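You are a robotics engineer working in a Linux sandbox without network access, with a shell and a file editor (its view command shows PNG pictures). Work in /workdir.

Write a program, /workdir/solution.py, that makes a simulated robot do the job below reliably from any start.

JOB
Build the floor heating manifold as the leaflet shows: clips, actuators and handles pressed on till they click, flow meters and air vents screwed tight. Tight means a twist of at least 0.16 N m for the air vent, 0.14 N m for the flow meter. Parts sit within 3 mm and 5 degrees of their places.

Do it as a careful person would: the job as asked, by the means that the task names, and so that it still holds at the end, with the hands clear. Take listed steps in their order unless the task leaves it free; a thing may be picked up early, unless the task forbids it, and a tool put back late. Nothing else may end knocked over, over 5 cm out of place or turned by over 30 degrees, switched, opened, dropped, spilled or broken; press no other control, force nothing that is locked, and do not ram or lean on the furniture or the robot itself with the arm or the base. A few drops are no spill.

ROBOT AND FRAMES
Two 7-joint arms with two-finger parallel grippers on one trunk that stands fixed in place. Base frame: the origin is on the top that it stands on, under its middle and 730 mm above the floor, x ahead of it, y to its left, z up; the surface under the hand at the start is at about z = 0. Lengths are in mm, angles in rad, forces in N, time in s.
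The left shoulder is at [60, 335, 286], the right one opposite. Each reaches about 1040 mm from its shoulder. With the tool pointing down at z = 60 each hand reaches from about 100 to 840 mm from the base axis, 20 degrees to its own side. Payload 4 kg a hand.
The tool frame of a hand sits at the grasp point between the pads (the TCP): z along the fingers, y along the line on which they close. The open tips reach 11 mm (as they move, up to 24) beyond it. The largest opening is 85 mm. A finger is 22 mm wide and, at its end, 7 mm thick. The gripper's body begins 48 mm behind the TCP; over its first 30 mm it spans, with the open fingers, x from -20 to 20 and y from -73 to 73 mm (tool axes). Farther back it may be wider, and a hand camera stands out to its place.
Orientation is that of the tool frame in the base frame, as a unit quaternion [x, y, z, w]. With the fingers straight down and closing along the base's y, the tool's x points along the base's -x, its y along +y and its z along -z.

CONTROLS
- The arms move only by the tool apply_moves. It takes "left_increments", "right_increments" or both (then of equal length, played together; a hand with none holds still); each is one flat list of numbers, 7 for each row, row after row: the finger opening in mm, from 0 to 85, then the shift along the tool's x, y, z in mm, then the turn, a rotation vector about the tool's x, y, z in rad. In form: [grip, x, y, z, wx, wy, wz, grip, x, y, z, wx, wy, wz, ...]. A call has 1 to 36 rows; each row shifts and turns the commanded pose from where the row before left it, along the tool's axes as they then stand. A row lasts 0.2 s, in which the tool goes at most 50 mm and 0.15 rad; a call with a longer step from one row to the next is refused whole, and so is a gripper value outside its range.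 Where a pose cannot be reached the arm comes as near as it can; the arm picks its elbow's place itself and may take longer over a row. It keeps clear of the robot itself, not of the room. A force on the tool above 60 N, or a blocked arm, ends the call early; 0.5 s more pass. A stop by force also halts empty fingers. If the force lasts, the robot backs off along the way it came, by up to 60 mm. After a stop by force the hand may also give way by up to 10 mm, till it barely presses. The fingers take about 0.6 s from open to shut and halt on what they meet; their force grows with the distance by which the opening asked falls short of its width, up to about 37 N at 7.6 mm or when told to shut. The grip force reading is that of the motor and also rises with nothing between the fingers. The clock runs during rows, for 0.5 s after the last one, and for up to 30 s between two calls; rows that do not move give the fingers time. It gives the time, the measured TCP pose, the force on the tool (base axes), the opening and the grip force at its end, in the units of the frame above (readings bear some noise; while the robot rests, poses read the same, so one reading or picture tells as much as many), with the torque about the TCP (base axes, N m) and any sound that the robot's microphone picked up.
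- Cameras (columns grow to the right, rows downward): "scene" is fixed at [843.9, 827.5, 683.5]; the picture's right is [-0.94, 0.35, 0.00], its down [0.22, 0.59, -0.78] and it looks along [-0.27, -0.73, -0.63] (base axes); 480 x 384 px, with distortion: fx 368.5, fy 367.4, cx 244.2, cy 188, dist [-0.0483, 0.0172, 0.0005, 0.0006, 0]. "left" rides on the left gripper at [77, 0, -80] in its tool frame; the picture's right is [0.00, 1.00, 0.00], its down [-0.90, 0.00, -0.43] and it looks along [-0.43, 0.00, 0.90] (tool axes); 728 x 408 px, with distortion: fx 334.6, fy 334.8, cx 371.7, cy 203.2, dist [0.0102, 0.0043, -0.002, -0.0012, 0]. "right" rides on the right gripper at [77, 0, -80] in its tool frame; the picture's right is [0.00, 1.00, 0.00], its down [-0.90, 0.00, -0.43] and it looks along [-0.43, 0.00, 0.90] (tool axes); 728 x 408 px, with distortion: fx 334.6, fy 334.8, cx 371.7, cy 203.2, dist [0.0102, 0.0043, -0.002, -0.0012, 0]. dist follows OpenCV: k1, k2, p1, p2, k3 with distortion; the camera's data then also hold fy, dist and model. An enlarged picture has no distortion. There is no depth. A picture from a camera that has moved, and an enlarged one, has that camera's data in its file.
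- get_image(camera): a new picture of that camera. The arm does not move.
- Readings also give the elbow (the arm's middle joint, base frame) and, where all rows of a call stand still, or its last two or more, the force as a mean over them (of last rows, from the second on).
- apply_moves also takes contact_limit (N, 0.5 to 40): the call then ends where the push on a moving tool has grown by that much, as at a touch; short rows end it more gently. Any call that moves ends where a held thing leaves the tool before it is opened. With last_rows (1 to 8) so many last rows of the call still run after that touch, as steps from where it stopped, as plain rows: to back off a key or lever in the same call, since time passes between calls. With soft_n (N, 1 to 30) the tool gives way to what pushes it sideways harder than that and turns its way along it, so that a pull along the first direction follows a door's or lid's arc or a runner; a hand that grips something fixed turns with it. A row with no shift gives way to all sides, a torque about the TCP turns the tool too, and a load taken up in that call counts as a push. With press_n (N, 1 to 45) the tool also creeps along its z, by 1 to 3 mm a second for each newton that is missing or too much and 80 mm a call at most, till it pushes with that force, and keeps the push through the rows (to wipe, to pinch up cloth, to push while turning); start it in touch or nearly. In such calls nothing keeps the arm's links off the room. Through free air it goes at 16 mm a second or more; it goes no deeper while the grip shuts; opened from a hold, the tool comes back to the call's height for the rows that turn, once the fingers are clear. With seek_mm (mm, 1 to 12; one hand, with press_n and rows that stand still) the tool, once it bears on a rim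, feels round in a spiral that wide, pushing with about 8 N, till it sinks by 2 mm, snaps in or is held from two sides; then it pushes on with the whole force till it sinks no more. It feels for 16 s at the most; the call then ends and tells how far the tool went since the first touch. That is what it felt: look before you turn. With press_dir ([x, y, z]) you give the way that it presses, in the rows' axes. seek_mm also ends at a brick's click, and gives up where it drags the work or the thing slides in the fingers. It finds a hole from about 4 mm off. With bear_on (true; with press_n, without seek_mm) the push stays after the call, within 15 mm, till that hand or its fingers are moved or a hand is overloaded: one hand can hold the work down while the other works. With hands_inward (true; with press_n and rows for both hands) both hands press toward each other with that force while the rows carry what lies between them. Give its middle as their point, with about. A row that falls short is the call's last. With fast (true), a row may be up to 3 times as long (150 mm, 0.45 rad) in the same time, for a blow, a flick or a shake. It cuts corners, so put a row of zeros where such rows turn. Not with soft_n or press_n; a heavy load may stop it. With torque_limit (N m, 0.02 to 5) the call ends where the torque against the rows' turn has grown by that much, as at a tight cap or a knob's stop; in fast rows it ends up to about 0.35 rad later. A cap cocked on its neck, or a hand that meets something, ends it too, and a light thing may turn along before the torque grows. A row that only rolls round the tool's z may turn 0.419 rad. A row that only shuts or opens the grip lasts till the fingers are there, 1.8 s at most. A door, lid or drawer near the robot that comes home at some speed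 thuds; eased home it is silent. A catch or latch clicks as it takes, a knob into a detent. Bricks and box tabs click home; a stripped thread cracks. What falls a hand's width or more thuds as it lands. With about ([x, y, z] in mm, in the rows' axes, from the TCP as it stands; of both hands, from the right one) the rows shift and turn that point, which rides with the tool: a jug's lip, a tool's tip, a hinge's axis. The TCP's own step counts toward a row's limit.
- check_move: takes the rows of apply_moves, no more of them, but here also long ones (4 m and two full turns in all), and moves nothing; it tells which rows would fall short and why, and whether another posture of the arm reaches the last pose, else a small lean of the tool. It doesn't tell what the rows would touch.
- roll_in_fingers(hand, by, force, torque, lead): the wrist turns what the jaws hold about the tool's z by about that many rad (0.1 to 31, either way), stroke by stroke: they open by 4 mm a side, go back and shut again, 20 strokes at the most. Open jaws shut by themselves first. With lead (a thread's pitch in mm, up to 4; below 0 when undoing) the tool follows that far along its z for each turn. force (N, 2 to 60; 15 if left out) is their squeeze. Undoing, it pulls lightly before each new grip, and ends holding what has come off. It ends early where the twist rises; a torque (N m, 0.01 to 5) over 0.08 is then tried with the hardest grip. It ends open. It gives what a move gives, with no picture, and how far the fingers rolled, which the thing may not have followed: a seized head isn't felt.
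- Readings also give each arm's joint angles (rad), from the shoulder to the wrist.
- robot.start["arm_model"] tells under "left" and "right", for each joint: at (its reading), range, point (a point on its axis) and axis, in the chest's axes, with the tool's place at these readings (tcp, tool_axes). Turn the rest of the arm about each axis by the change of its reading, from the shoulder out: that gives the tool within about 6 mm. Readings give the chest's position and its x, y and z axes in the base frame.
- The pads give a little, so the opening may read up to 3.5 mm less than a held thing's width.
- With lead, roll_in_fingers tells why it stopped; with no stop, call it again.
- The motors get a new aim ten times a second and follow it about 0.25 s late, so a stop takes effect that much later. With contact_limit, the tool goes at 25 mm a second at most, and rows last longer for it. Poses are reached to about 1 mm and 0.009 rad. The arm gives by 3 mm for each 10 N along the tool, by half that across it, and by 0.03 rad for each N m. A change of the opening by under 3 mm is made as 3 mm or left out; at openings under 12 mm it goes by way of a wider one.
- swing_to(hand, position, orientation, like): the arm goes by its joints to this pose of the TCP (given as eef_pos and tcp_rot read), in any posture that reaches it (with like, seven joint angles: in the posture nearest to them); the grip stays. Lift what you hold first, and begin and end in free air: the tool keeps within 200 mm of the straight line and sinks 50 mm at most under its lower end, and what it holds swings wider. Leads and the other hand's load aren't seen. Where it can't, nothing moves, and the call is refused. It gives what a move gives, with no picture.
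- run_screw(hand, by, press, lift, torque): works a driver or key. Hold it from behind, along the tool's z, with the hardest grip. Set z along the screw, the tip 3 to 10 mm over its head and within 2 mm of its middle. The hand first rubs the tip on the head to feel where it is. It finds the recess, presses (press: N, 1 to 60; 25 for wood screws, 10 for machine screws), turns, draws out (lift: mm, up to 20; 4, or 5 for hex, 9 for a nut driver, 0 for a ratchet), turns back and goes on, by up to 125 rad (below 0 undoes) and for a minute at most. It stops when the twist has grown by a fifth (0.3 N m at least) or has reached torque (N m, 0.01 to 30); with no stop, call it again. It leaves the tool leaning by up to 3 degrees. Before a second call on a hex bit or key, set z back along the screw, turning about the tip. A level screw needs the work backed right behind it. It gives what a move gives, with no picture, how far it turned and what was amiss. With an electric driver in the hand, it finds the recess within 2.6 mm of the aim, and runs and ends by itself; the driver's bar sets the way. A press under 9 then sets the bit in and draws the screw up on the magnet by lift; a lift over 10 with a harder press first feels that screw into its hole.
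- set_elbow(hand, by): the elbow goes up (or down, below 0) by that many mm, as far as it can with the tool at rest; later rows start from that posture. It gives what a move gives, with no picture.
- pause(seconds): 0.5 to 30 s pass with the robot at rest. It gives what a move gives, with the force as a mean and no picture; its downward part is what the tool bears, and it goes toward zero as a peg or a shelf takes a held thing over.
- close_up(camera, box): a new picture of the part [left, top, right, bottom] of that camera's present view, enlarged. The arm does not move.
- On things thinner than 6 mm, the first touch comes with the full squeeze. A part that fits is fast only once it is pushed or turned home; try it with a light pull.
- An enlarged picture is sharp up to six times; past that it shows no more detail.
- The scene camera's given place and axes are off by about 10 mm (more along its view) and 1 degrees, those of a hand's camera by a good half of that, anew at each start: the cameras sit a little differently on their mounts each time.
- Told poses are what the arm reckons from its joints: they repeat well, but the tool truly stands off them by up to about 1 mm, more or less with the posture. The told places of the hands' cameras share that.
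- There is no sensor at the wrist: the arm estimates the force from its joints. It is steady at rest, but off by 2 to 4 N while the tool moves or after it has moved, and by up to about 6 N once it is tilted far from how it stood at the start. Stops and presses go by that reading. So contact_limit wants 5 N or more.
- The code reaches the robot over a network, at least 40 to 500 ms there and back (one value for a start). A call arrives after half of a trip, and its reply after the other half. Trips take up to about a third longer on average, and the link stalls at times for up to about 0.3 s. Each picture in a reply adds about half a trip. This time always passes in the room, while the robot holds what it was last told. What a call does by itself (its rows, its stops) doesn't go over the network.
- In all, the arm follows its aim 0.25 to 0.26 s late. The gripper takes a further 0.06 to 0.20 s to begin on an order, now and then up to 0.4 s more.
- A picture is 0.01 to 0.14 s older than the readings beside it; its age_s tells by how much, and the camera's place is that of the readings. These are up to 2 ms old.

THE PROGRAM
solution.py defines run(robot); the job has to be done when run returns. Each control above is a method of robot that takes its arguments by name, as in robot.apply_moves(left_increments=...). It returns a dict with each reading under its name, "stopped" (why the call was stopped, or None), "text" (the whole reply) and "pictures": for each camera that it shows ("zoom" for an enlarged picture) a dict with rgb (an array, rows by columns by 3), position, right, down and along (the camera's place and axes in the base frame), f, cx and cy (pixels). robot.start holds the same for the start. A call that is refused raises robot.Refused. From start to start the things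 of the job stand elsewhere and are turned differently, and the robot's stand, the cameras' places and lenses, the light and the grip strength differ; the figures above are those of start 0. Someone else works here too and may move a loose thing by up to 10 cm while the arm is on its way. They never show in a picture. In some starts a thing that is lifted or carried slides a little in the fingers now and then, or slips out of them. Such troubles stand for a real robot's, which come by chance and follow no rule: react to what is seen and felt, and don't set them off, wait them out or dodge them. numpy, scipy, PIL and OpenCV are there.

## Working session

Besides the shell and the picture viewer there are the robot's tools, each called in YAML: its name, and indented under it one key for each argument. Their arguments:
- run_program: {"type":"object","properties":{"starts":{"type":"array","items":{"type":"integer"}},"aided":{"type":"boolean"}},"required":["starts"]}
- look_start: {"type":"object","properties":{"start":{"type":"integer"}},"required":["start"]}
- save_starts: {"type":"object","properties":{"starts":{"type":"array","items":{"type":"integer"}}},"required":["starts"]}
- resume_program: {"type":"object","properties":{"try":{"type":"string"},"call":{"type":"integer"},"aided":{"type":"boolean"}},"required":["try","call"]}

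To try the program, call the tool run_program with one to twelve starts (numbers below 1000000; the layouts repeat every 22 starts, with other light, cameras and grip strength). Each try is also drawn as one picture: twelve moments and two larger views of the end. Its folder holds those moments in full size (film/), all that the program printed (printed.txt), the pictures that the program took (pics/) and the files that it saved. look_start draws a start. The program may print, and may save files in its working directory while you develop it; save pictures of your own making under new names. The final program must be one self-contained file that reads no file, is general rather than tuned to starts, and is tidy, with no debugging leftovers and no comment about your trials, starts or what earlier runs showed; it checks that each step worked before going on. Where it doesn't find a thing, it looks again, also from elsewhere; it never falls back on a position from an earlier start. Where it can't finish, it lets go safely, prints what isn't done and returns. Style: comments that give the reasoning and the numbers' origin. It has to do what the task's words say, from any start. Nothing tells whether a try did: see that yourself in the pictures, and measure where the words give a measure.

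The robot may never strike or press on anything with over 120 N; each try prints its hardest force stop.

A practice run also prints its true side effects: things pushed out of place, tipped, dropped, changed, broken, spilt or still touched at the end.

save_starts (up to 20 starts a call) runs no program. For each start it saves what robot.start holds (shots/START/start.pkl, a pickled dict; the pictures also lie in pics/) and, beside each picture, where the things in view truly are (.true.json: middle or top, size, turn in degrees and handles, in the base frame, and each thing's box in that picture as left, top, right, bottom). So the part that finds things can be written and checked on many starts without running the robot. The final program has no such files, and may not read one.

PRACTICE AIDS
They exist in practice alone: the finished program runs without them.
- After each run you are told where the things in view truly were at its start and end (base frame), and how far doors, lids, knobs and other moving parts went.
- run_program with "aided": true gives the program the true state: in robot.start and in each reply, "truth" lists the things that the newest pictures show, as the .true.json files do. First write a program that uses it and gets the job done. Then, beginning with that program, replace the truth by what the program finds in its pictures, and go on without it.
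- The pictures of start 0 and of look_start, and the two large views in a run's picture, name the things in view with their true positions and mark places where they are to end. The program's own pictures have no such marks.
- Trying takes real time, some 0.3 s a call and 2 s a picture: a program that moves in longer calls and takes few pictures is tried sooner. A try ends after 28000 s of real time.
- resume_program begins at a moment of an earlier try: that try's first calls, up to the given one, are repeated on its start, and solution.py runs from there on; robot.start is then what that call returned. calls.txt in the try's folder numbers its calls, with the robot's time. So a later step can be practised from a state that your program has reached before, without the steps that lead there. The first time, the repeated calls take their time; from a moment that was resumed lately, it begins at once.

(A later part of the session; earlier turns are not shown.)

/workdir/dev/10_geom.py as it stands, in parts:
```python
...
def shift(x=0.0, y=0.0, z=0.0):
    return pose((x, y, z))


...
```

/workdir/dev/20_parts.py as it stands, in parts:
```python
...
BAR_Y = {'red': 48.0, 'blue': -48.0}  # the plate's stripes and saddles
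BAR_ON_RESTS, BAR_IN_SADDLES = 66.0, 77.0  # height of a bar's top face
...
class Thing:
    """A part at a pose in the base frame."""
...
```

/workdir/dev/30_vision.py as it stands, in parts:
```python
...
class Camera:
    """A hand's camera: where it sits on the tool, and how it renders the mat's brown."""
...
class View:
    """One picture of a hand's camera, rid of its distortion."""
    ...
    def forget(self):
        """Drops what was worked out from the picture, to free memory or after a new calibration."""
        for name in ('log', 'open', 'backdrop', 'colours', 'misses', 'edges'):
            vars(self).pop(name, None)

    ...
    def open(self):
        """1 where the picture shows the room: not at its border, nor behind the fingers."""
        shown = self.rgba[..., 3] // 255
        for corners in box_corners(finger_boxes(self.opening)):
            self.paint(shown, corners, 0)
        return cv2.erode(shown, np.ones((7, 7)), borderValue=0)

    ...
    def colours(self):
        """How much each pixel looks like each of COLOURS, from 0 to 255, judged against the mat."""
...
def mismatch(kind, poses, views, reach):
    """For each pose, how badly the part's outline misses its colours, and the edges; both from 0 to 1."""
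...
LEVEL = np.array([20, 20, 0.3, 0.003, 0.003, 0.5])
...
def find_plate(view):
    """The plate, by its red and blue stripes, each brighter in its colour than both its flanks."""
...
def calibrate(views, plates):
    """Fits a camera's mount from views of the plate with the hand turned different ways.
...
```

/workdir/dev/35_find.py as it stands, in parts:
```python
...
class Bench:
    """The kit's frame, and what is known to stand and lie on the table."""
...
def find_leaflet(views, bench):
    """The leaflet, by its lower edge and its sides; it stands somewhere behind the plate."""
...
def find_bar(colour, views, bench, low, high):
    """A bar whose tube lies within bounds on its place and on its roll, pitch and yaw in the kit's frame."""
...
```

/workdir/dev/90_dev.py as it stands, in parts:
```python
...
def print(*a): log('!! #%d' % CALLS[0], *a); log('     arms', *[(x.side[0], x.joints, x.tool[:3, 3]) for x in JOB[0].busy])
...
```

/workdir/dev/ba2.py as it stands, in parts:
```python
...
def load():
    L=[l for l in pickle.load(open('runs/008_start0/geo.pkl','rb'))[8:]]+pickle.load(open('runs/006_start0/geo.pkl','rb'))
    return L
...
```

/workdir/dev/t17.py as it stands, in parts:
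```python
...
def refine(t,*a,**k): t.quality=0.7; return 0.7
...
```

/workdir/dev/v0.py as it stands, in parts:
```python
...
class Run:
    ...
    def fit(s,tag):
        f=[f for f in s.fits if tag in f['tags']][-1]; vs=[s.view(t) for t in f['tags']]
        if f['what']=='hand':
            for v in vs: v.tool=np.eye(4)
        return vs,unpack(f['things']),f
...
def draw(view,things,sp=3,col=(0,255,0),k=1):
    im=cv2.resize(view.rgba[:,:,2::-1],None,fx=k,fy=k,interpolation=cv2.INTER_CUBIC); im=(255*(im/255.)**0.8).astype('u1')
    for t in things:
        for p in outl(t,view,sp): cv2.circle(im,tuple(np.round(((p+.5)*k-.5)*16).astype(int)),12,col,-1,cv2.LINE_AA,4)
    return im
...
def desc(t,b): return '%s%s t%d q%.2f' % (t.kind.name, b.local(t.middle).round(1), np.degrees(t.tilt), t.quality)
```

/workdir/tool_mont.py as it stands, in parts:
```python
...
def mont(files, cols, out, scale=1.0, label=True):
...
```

View /workdir/v/m1.png

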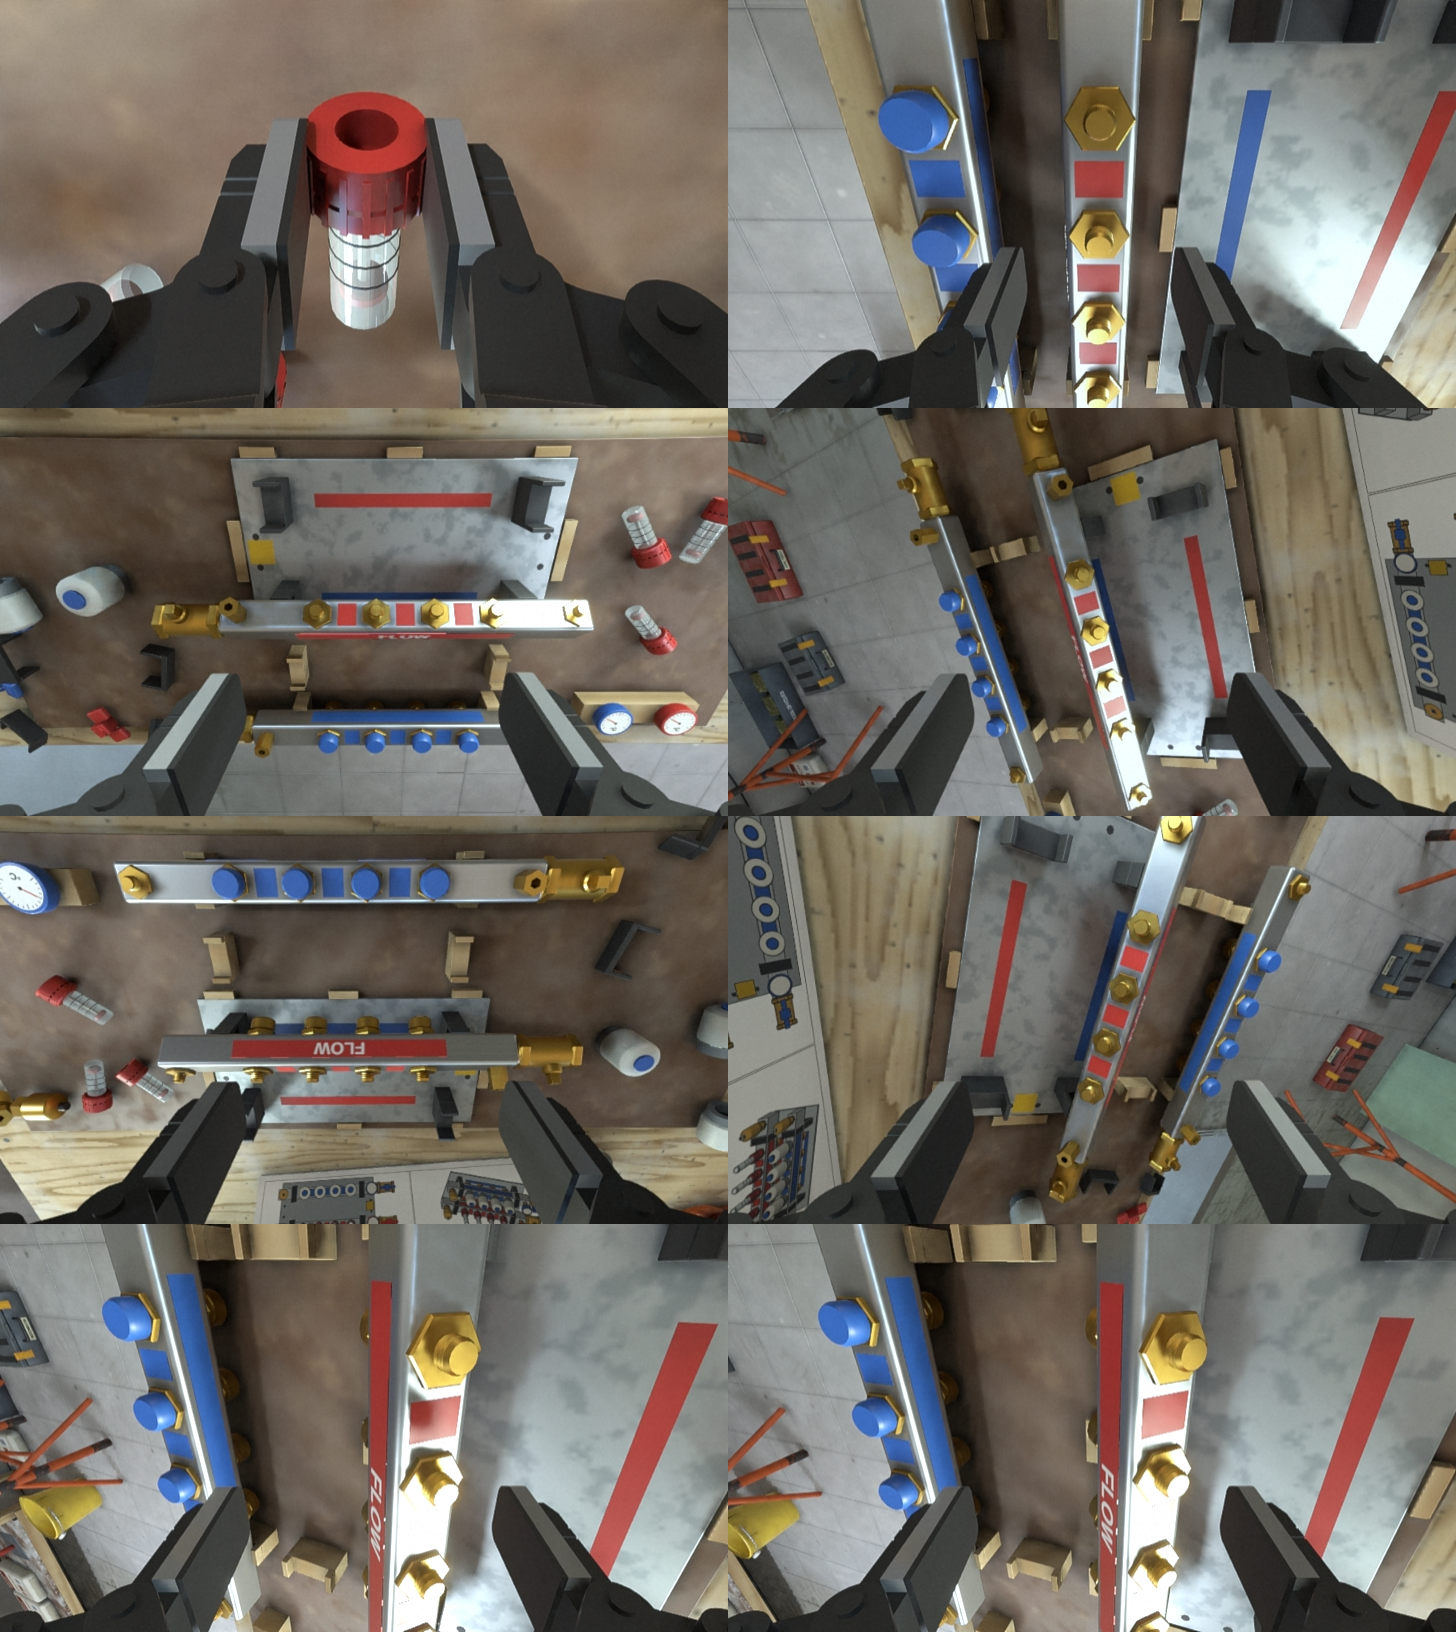

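```bash
cd /workdir; cat dev/30_vision.py
```

```text
# ---------------------------------------------------------------------------------------------
# Seeing.  A part is found in two stages: poses are tried at random till its surface falls on
# pixels of its colours in every view, then its outline is fitted to the edges in those views.
# ---------------------------------------------------------------------------------------------

class Camera:
    """A hand's camera: where it sits on the tool, and how it renders the mat's brown."""

    TOLD = pose((77, 0, -80), np.array([[0, 1, 0], [-0.9033, 0, -0.429], [-0.429, 0, 0.9033]]).T)

    def __init__(self):
        self.mount = self.TOLD.copy()
        self.mat = np.array([0.22, -0.2, 4.2])


def ramp(x, zero, one):
    return np.clip((x - zero) / (one - zero), 0, 1)


def sample(image, pixels):
    flat = pixels.reshape(-1, 1, 2).astype(np.float32)
    parts = [cv2.remap(image, flat[i:i + 32000], None, cv2.INTER_LINEAR, borderMode=cv2.BORDER_REPLICATE)
             for i in range(0, len(flat), 32000)]
    return np.concatenate(parts).reshape(pixels.shape[:-1] + image.shape[2:])


COLOURS = ('red', 'blue', 'brass', 'grey', 'dark', 'white', 'glass')


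def distance_to(mask):
    return cv2.distanceTransform(1 - mask.astype(np.uint8), cv2.DIST_L2, 3).clip(0, 1000)


class View:
    """One picture of a hand's camera, rid of its distortion."""

    known = ()  # things that are known to be in it

    def __init__(self, picture, camera, tcp, opening, distance=None):
        # The camera's axes are told more finely than the tool's, so they give the tool's turn too.
        axes = np.array([picture['right'], picture['down'], picture['along']]).T
        self.tool = pose(tcp, Rotation.from_matrix(axes @ Camera.TOLD[:3, :3].T).as_matrix())
        self.camera, self.opening = camera, opening
        self.f, self.centre = picture['f'], np.array([picture['cx'], picture['cy']])
        self.rgba = cv2.cvtColor(picture['rgb'], cv2.COLOR_RGB2RGBA)
        if 'dist' in picture:
            lenses = [np.array([[self.f, 0, picture['cx']], [0, fy, picture['cy']], [0, 0, 1]]) for fy in (picture['fy'], self.f)]
            self.rgba = cv2.undistort(self.rgba, lenses[0], np.array(picture['dist']), None, lenses[1])
        self.scale = self.f / (distance or max(self.pose[2, 3] - 30, 80))  # pixels for a mm on what it shows, at most

    def forget(self):
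        """Drops what was worked out from the picture, to free memory or after a new calibration."""
        for name in ('log', 'open', 'backdrop', 'colours', 'misses', 'edges'):
            vars(self).pop(name, None)

    @property
    def pose(self):
        return self.tool @ self.camera.mount

    def pixels(self, in_camera):
        return self.centre + self.f * in_camera[..., :2] / np.maximum(in_camera[..., 2:], 1)

    def project(self, points):
        return self.pixels(apply(inv(self.pose), points))

    def sees(self, points):
        pixels = self.project(points)
        return (sample(self.open, pixels) > 0) & (sample(self.backdrop[0], pixels) < points[..., 2] + 6)

    def among(self, things):
        """The same picture, with some things known: they hide what is below them, and account for their colours."""
        self.forget()
        view = copy.copy(self)
        view.known = things
        return view

    def paint(self, image, in_tool, value):
        q = apply(inv(self.camera.mount), in_tool)
        if q[:, 2].min() > 10:
            cv2.fillConvexPoly(image, cv2.convexHull(self.pixels(q).astype(np.int32)), value)

    def open(self):
        """1 where the picture shows the room: not at its border, nor behind the fingers."""
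        shown = self.rgba[..., 3] // 255
        for corners in box_corners(finger_boxes(self.opening)):
            self.paint(shown, corners, 0)
        return cv2.erode(shown, np.ones((7, 7)), borderValue=0)

    def backdrop(self):
        """For each pixel that shows a known solid, the height of that solid's top, and its colour as a bit."""
        tops, bits = np.full(self.open.shape, -1000, np.int16), np.zeros(self.open.shape, np.uint8)
        solids = [(apply(thing.T, corners), colour or 'grey') for thing in self.known for colour, corners in thing.kind.shape.solids]
        for corners, colour in sorted(solids, key=lambda solid: solid[0][:, 2].max()):
            for image, value in ((tops, int(corners[:, 2].max())), (bits, 1 << COLOURS.index(colour))):
                self.paint(image, apply(inv(self.tool), corners), value)
        return cv2.dilate(tops, np.ones((5, 5))), bits

    def log(self):
        return np.log(cv2.GaussianBlur(self.rgba[..., :3].astype(np.float32), (0, 0), 0.8) + 15)

    def tints(self):
        """Redness, blueness and brightness as logarithms, in which shade changes only the last."""
        r, g, b = cv2.split(np.log(np.exp(self.log) - 11))
        return np.dstack([r - g, b - g, (r + g + b) / 3])

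    def colours(self):
        """How much each pixel looks like each of COLOURS, from 0 to 255, judged against the mat."""
        a, b, y = cv2.split(self.tints() - self.camera.mat.astype(np.float32))
        # Grey things are cooler than the mat and the wood; shade is a little warmer than light.
        grey = ramp(b - a - 0.22 * np.minimum(y, 0), 0.11, 0.24) * ramp(b - a, 0.85, 0.65) * ramp(a, 0.2, 0.08)
        brass = ramp(b, -0.2, -0.38) * ramp(a - 0.3 * y + 0.2 * b, 0.45, 0.25)
        brass = cv2.morphologyEx(brass, cv2.MORPH_CLOSE, np.ones((2 * int(4 * self.scale) + 1,) * 2))  # over the glints
        dark = ramp(y, 0.2, -0.1)
        if self.known:  # grey metal in shade is as dark as a clip, but shade is wider
            dip = cv2.morphologyEx(y, cv2.MORPH_BLACKHAT, np.ones((2 * int(12 * self.scale) + 1,) * 2))
            dark = np.where(self.backdrop[1] > 0, ramp(dip, 0.15, 0.5), dark)
        likeness = (ramp(a + 0.3 * b, 0.12, 0.35), ramp(b - a, 0.55, 0.8), brass, grey, grey * dark,
                    grey * ramp(y, 0.1, 0.4), grey * ramp(y, -0.25, 0.05))
        return np.array([(255 * image).astype(np.uint8) for image in likeness])

    def misses(self):
        """For each colour, by how many pixels each pixel misses the rim of a patch of it.

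        A miss to the inside counts less, since patches run together.  It is -1 where the picture can't tell:
        behind the fingers, on known things of that colour, and on expanses of it wider than any part.
        """
        maps, (tops, bits) = [], self.backdrop
        for k, colour in enumerate(self.colours):
            taken = (bits == 1 << k) | (COLOURS[k] in ('white', 'glass')) & (bits == 1 << COLOURS.index('grey')) & (tops > PLATE_TOP + 5)
            free = (self.open > 0) & (cv2.dilate(taken.astype(np.uint8), np.ones((7, 7))) == 0)
            patches = (cv2.medianBlur((colour > 127).astype(np.uint8), 3) > 0) & free
            inside = distance_to(~patches & free)
            expanse = patches & (distance_to(patches & (inside > 34 * self.scale)) < 37 * self.scale)
            miss = np.where(patches, 0.4 * inside, distance_to(patches & ~expanse))
            maps.append(np.where(expanse | ~free, -1, miss))
        return np.array(maps, np.float16)

    def edges(self):
        """For eight directions, how surely an edge that runs that way passes within a mm or two."""
        gx, gy = (cv2.Sobel(self.log, -1, *order, scale=0.25) for order in ((1, 0), (0, 1)))
        xx, xy, yy = (gx * gx).sum(2), (gx * gy).sum(2), (gy * gy).sum(2)
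        runs, strength = np.arctan2(2 * xy, xx - yy) + np.pi, (xx + yy) / (xx + yy + (0.1 / max(self.scale, 1) ** 0.5) ** 2)
        near = np.ones((2 * int(self.scale + 0.5) + 1,) * 2)
        return np.array([cv2.GaussianBlur(cv2.dilate(strength * ramp(np.cos(runs - k * np.pi / 4), 0.4, 0.9), near), (0, 0), self.scale)
                         for k in range(8)], np.float16)


def outline(shape, C, spacing):
    """Points on the visible edges between the colours of a shape whose pose in a camera's frame is C.

    Gives them in the shape's frame, spacing mm apart, with their outward normals in the picture, the
    colour within, and whether the room lies beyond.
    """
    in_camera = apply(C, shape.corners)
    colours = np.array([COLOURS.index(c) if c else -1 for c in shape.colours] + [-1])
    drawn = (colours[:-1] >= 0) & (np.minimum.reduceat(in_camera[:, 2], shape.first_corner[:-1]) > 40)
    if not drawn.any():
        return None
    depth = in_camera[:, 2].clip(40).mean()
    corners, found = depth * in_camera[:, :2] / in_camera[:, 2:].clip(40), []
    for k in np.flatnonzero(drawn):
        first = shape.first_corner[k]
        a = first + cv2.convexHull(corners[first:shape.first_corner[k + 1]].astype(np.float32), returnPoints=False)[:, 0]
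        b = np.roll(a, -1)
        sides = corners[b] - corners[a]
        lengths = np.linalg.norm(sides, axis=1)
        along = np.arange(spacing / 2, lengths.sum(), spacing)
        i = np.searchsorted(np.cumsum(lengths), along)
        left = ((np.cumsum(lengths)[i] - along) / lengths[i])[:, None]
        found.append((shape.corners[a[i]] * left + shape.corners[b[i]] * (1 - left),
                      sides[i, ::-1] * [1, -1] / lengths[i, None], np.full(len(i), k)))
    points, normals, solids = map(np.concatenate, zip(*found))
    q, back = apply(C, points), inv(C)
    within, beyond = (shape.cast(back[:3, 3], (q + d * np.pad(normals, ((0, 0), (0, 1)))) @ back[:3, :3].T)[1] for d in (-0.4, 0.9))
    keep = (within == solids) & (colours[beyond] != colours[solids])
    return [a[keep] for a in (points, normals, colours[solids], beyond < 0)]


@functools.lru_cache(None)
def sketches(kind, sights=300):
    """A part's outline as seen from all round: sight lines, and for each points, tangents and colours."""
    z = np.linspace(-1, 1, 2 * sights + 1)[1::2]
    a = np.arange(sights) * np.pi * (3 - np.sqrt(5))
    lines, drawn = np.column_stack([np.sqrt(1 - z * z) * np.cos(a), np.sqrt(1 - z * z) * np.sin(a), z]), []
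    for line in lines:
        C = shift(z=300) @ tip_onto(line, Z) @ shift(*-kind.shape.middle)
        points, normals, colours, _ = outline(kind.shape, C, min(kind.shape.radius / 12, 5))
        i = np.linspace(0, len(points) - 1, 36 if kind in LOOSE else 100).astype(int)
        drawn.append((points[i], (normals[i, ::-1] * [-1, 1]) @ C[:2, :3], colours[i]))
    points, tangents, colours = map(np.array, zip(*drawn))
    return lines.astype(np.float32), points.astype(np.float32), tangents.astype(np.float32), colours


def edge_strength(view, points, tangents):
    """For bits of line in the camera's frame: how well edges bear them out, whether they show, and where."""
    runs = tangents[..., :2] * points[..., 2:] - points[..., :2] * tangents[..., 2:]
    way = np.round(np.arctan2(runs[..., 1], runs[..., 0]) * (8 / np.pi)).astype(int) % 8
    u, v = np.moveaxis((view.pixels(points) + 0.5).clip(0, np.array(view.open.shape[::-1]) - 1).astype(int), -1, 0)
    heights = points @ view.pose[2, :3].astype(np.float32) + view.pose[2, 3]
    return view.edges[way, v, u].astype(np.float32), (view.open[v, u] > 0) & (view.backdrop[0][v, u] < heights + 6), (v, u)


def mismatch(kind, poses, views, reach):
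    """For each pose, how badly the part's outline misses its colours, and the edges; both from 0 to 1."""
    lines, points, tangents, colours = sketches(kind)
    total = np.zeros((2, len(poses)))
    for view in views:
        C = (inv(view.pose) @ poses).astype(np.float32)
        R, t = C[:, :3, :3].transpose(0, 2, 1), C[:, None, :3, 3]
        sight = ((kind.shape.middle.astype(np.float32) @ R + t[:, 0])[:, None] @ C[:, :3, :3])[:, 0]
        i = (sight @ lines.T).argmax(1)
        q = points[i] @ R + t
        strength, shown, (v, u) = edge_strength(view, q, tangents[i] @ R)
        miss = view.misses[colours[i], v, u].astype(np.float32)
        total[0] += np.where((miss < 0) | ~shown, 0.3, np.minimum(miss * q[..., 2] / view.f / reach, 1)).mean(1)
        total[1] += np.where(shown, 1 - strength, 0.6).mean(1)
    return total / len(views)


def edge_offsets(view, pixels, normals, within, apart, spread):
    """How far along its normal each point is from the likeliest edge, and how good that edge is.

    A good edge is strong and near, and has the part's colour on its inner side and, where the part
    stands apart from the room, not on its outer side.
    """
    steps = np.arange(-int(2.5 * spread) - 3, int(2.5 * spread) + 4)
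    line = pixels[:, None] + steps[:, None] * normals[:, None]
    profile = sum(sample(view.log, line + t * normals[:, None, ::-1] * [1, -1]) for t in (-1.2, 0, 1.2)) / 3
    slope = np.linalg.norm(profile[:, 2:] - profile[:, :-2], axis=2)
    before, here, after = slope[:, :-2], slope[:, 1:-1], slope[:, 2:]
    offsets = steps[2:-2] + np.clip(0.5 * (before - after) / np.minimum(before - 2 * here + after, -1e-6), -1, 1)
    own = np.zeros(line.shape[:2])
    for colour in set(within):
        own[within == colour] = sample(view.colours[colour], line[within == colour]) / 255
    worth = ((here >= before) & (here > after)) * here ** 2 / (here ** 2 + 0.06 ** 2) * (0.3 + 0.7 * own[:, :-4])
    worth *= np.exp(-0.5 * (offsets / spread) ** 2)
    worth *= 1 - 0.5 * own[:, 4:] * apart[:, None]
    best = np.arange(len(pixels)), worth.argmax(1)
    return offsets[best], worth[best]


ANY_POSE = np.array([20, 20, 20, 0.5, 0.5, 0.5])
LEVEL = np.array([20, 20, 0.3, 0.003, 0.003, 0.5])


def fit(thing, views, spreads=(2.5, 1.8, 1.2, 0.8, 0.6, 0.5), doubt=ANY_POSE, others=(), calibrate=False):
    """Moves a thing till its outline lies on the pictures' edges; gives the share of it that does.

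    Edges are looked for within each of the spreads (mm) in turn.  doubt says how far the given pose
    may be off along and about the base's axes; others may hide the thing.  With calibrate, the
    camera's mount is fitted too.  Each view may also be off by the 0.3 mm of the arm's reckoning.
    """
    shape, moved, slips = thing.kind.shape, np.zeros(12 + 2 * len(views)), np.zeros((len(views), 2))
    prior = 1 / np.concatenate([doubt, np.array([10, 10, 10, 0.02, 0.02, 0.02]) * (1 if calibrate else 1e-5),
                                np.full(slips.size, 0.3)]) ** 2
    share = 0.0
    for spread in spreads:
        rows, errors, weights, worths = [], [], [], []
        for k, view in enumerate(views):
            eye = view.pose @ shift(*slips[k])
            C = inv(eye) @ thing.T
            scale = view.f / max(apply(C, shape.middle)[2], 20)
            edges = outline(shape, C, np.clip(shape.radius / 18, 3 / scale, 10 / scale))
            if edges is None:
                continue
            points, normals, within, apart = edges
            P, q = apply(thing.T, points), apply(C, points)
            pixels = view.pixels(q)
            shown = sample(view.open, pixels) > 0
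            for other in others:
                back = inv(other.T)
                shown &= other.kind.shape.cast(apply(back, eye[:3, 3]), (P - eye[:3, 3]) @ back[:3, :3].T)[0] > 0.99
            offsets, worth = edge_offsets(view, pixels, normals, within, apart, max(0.9, spread * scale))
            across = np.column_stack([normals, -(normals * q[:, :2]).sum(1) / q[:, 2]])
            in_base = across @ eye[:3, :3].T
            row = np.zeros((len(P), len(moved)))
            row[:, :12] = np.hstack([in_base, np.cross(P - thing.middle, in_base), -across, -np.cross(q, across)])
            row[:, 12 + 2 * k:14 + 2 * k] = -across[:, :2]
            rows.append(row[shown])
            errors.append((offsets * q[:, 2] / view.f)[shown])
            weights.append((worth / max(spread, 0.9 / scale) ** 2)[shown])
            worths.append(worth[shown])
        if sum(map(len, rows)) < 12:
            return 0.0
        A, b, w = np.vstack(rows), np.concatenate(errors), np.concatenate(weights)
        step = np.zeros(len(moved))
        for _ in range(3):
            robust = w / (1 + ((b - A @ step) / (0.3 + spread / 2)) ** 2)
            step = np.linalg.solve(A.T @ (A * robust[:, None]) + np.diag(prior), A.T @ (robust * b) - prior * moved)
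        moved += step
        middle = shift(*thing.middle)
        thing.T = middle @ nudge(step) @ inv(middle) @ thing.T
        slips += step[12:].reshape(-1, 2)
        if calibrate:
            views[0].camera.mount = views[0].camera.mount @ nudge(step[6:12])
        share = np.concatenate(worths).mean()
    return share


def level_poses(points, yaws):
    poses = np.tile(np.eye(4), (len(yaws), 1, 1))
    poses[:, :3, :3], poses[:, :3, 3] = Rotation.from_rotvec(np.outer(yaws, Z)).as_matrix(), points
    return poses


def on_level(view, pixels, z):
    """Where the sight lines through those pixels meet the height z."""
    rays = np.column_stack([(pixels - view.centre) / view.f, np.ones(len(pixels))]) @ view.pose[:3, :3].T
    return view.pose[:3, 3] + rays * (z - view.pose[2, 3]) / np.minimum(rays[:, 2:], -0.05)


def find_plate(view):
    """The plate, by its red and blue stripes, each brighter in its colour than both its flanks."""
    a, b, _ = cv2.split(view.tints())
    warmth = cv2.GaussianBlur(a - b, (0, 0), 1.0)
    lines = np.array([[(x, y + flank, 0) for x in np.linspace(-92, 92, 17)] for y in BAR_Y.values() for flank in (0, -15, 15)])

    def contrast(poses):
        pixels = view.project(lines.reshape(-1, 3) @ poses[:, :3, :3].transpose(0, 2, 1) + poses[:, None, :3, 3])
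        w = sample(warmth, pixels).reshape(len(poses), 6, -1)
        shown = sample(view.open, pixels).reshape(len(poses), 6, -1)[:, ::3]
        both = np.stack([w[:, 0] - w[:, 1:3].max(1), w[:, 4:].min(1) - w[:, 3]], axis=1).clip(-0.2, 0.5) * shown
        both[..., [0, -1]] *= -1  # the stripes end at 80 mm from the middle
        return both.mean(2).min(1)

    rows, columns = np.nonzero((warmth - cv2.blur(warmth, (31, 31)) < -0.3)[::3, ::3] & (view.open[::3, ::3] > 0))
    if not len(rows):
        return None
    rng = np.random.default_rng(0)
    blue = on_level(view, 3.0 * np.column_stack([columns, rows]), PLATE_TOP)
    poses = level_poses(blue[rng.integers(len(blue), size=20000)], rng.uniform(-np.pi, np.pi, 20000)) @ shift(y=-BAR_Y['blue'])
    for size in (6, 4, 2, 1):
        best = poses[np.argsort(-contrast(poses))[:30]]
        steps = level_poses(rng.normal(0, size, (40, 3)) * [2, 1, 0], rng.normal(0, size / 100, 40))
        poses = np.concatenate([best, (best[:, None] @ steps).reshape(-1, 4, 4)])
    scores = contrast(poses)
    return Thing(PLATE, poses[scores.argmax()]) if scores.max() > 0.2 else None


def learn_mat(views, plate):
    """Takes the mat's colour from either side of the plate; the median passes over the parts there."""
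    points = apply(plate.T, [(s * x, y, MAT_TOP - PLATE_TOP) for s in (-1, 1) for x in range(180, 380, 12) for y in range(-200, 80, 12)])
    views[0].camera.mat = np.median(np.vstack([sample(v.tints(), v.project(points))[v.sees(points)] for v in views]), axis=0)
    for view in views:
        view.forget()


def calibrate(views, plates):
    """Fits a camera's mount from views of the plate with the hand turned different ways.

    plates are what each view shows by itself.  They differ by the mount's sideways error, which
    turns with the hand; once that is out, the edges give the rest.
    """
    camera = views[0].camera
    A = np.vstack([np.hstack([np.eye(2), -view.tool[:2, :2]]) for view in views])
    x, y, forward, sideways = np.linalg.lstsq(A, np.concatenate([p.T[:2, 3] for p in plates]), rcond=None)[0]
    camera.mount = shift(forward, sideways) @ camera.mount
    plate = Thing(PLATE, pose((x, y, PLATE_TOP), plates[0].T[:3, :3]))
    learn_mat(views, plate)
    share = fit(plate, views, (5, 4, 3, 3, 2, 2, 1.5, 1, 0.8, 0.6, 0.5), LEVEL, calibrate=True)
    learn_mat(views, plate)
    return plate, share
```

```bash
cd /workdir; cat > dev/v1.py <<'E'
# offline access to the pictures of a run of the final build
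exec(open('dev/v0.py').read())
import json,os
class Pics:
    def __init__(s,name):
        s.d='runs/'+name+'/pics/'; s.cams={'left':Camera(),'right':Camera()}
        s.names=sorted(os.path.basename(f)[:-4] for f in glob.glob(s.d+'*.png') if not os.path.basename(f).startswith('000'))
    def view(s,n,side=None,opening=85,distance=None):
        n=[x for x in s.names if x.startswith(n)][0]
        p=json.load(open(s.d+n+'.json')); p['rgb']=cv2.imread(s.d+n+'.png')[:,:,::-1].copy()
        axes=np.array([p['right'],p['down'],p['along']]).T; R=Rotation.from_matrix(axes@Camera.TOLD[:3,:3].T).as_matrix()
        return View(p,s.cams[side or n[4:]],np.array(p['position'])-R@Camera.TOLD[:3,3],opening,distance)
    def survey(s):
        wide={}; plates=[]
        for side,k in (('left',1),('right',0)):
            ns=[n for n in s.names if n.endswith(side)][k:k+7]; vs=[s.view(n) for n in ns]
            seen=[(v,p) for v in vs[:3] if (p:=find_plate(v))]; plate,_=calibrate(*zip(*seen))
            fit(plate,vs,(3,2,2,1.5,1,0.8,0.6,0.5),LEVEL,calibrate=True); wide[side]=vs; plates.append(plate)
        s.wide=wide; views=sum(wide.values(),[])
        for v in views: v.forget()
        fit(plates[0],views,doubt=LEVEL); s.bench=b=Bench(plates[0]); b.furniture.append(find_leaflet(views,b))
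        middle=wide['left'][:3]+wide['right'][:3]
        on_rests=[(x,y,BAR_ON_RESTS-15,0,0,0) for x,y in ((-30,-230),(30,-100))]
        b.bars={c:find_bar(c,middle,b,*on_rests) for c in BAR_Y}
        return b
E
cat > dev/t40.py <<'E'
exec(open('dev/v1.py').read())
p=Pics('036_start41'); b=p.survey(); print([desc(t,b) for t in b.bars.values()])
views=[p.view(n) for n in ('110','113','115','118')]
f=find_bar('red',views,b,(-40,-140,28,-2,-0.12,-0.25),(40,20,85,2,0.12,0.25)); print(desc(f,b),f.middle,np.arctan2(f.T[2,1],f.T[2,2]))
b.bars['red']=f
v=p.view('121','left',66,110)
shifts=[(0,0)]+[(r*np.cos(a),r*np.sin(a)) for r in (4,8) for a in np.arange(6)*np.pi/3+r/8]
for o in shifts:
    t=Thing(f.kind,shift(*o)@f.T); sh=fit(t,[v],doubt=LEVEL); print(np.round(o),desc(t,b),round(sh,2),mismatch(t.kind,t.T[None],[v],6)[:,0], refine(t,[v],doubt=LEVEL))
mont([draw(x,[f]) for x in views+[v]]+[cv2.cvtColor(v.colours[3],cv2.COLOR_GRAY2BGR)],2,'v/m1.png')
E
OMP_NUM_THREADS=1 python3 dev/t40.py
```

```text
['flow bar[ -28.7 -128.1   51.9] t0 q0.54', 'return bar[ -28.6 -194.3   51.9] t0 q0.51']
flow bar[-27.4 -44.8  67.3] t31 q0.43 [498.57  40.21  67.28] -0.5435720581300512
[0 0] flow bar[-28.1 -44.9  67.2] t31 q0.00 0.16 [0.43 0.41] 0.15195746740613303
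[4. 2.] flow bar[-24.2 -47.9  67.3] t31 q0.00 0.18 [0.48 0.4 ] 0.14982959765454928
[0. 4.] flow bar[-22.5 -45.9  67.3] t31 q0.00 0.14 [0.47 0.43] 0.12419387916041724
[-3.  2.] flow bar[-26.6 -40.9  67.4] t31 q0.00 0.27 [0.39 0.47] 0.2008029173779251
[-4. -2.] flow bar[-29.2 -41.1  67.2] t31 q0.00 0.29 [0.4  0.47] 0.21431236875066906
[-0. -4.] flow bar[-29.  -45.1  67.2] t31 q0.00 0.17 [0.43 0.41] 0.1594136002683313
[ 3. -2.] flow bar[-27.9 -48.   67.3] t31 q0.00 0.18 [0.46 0.39] 0.17155736469876515
[4. 7.] flow bar[-20.4 -47.9  67.3] t31 q0.00 0.18 [0.47 0.4 ] 0.1596430269902409
[-4.  7.] flow bar[-20.6 -41.   67.3] t31 q0.00 0.25 [0.42 0.5 ] 0.166020955931372
[-8.  0.] flow bar[-28.5 -37.4  67.3] t31 q0.00 0.22 [0.39 0.51] 0.15792126792616323
[-4. -7.] flow bar[-35.3 -41.   67.3] t31 q0.00 0.25 [0.44 0.5 ] 0.1496171837846625
[ 4. -7.] flow bar[-33.6 -48.   67.4] t31 q0.00 0.17 [0.51 0.43] 0.11589930546717908
[ 8. -0.] flow bar[-26.6 -52.7  67.3] t31 q0.00 0.11 [0.51 0.51] 0.04433676201737469
```

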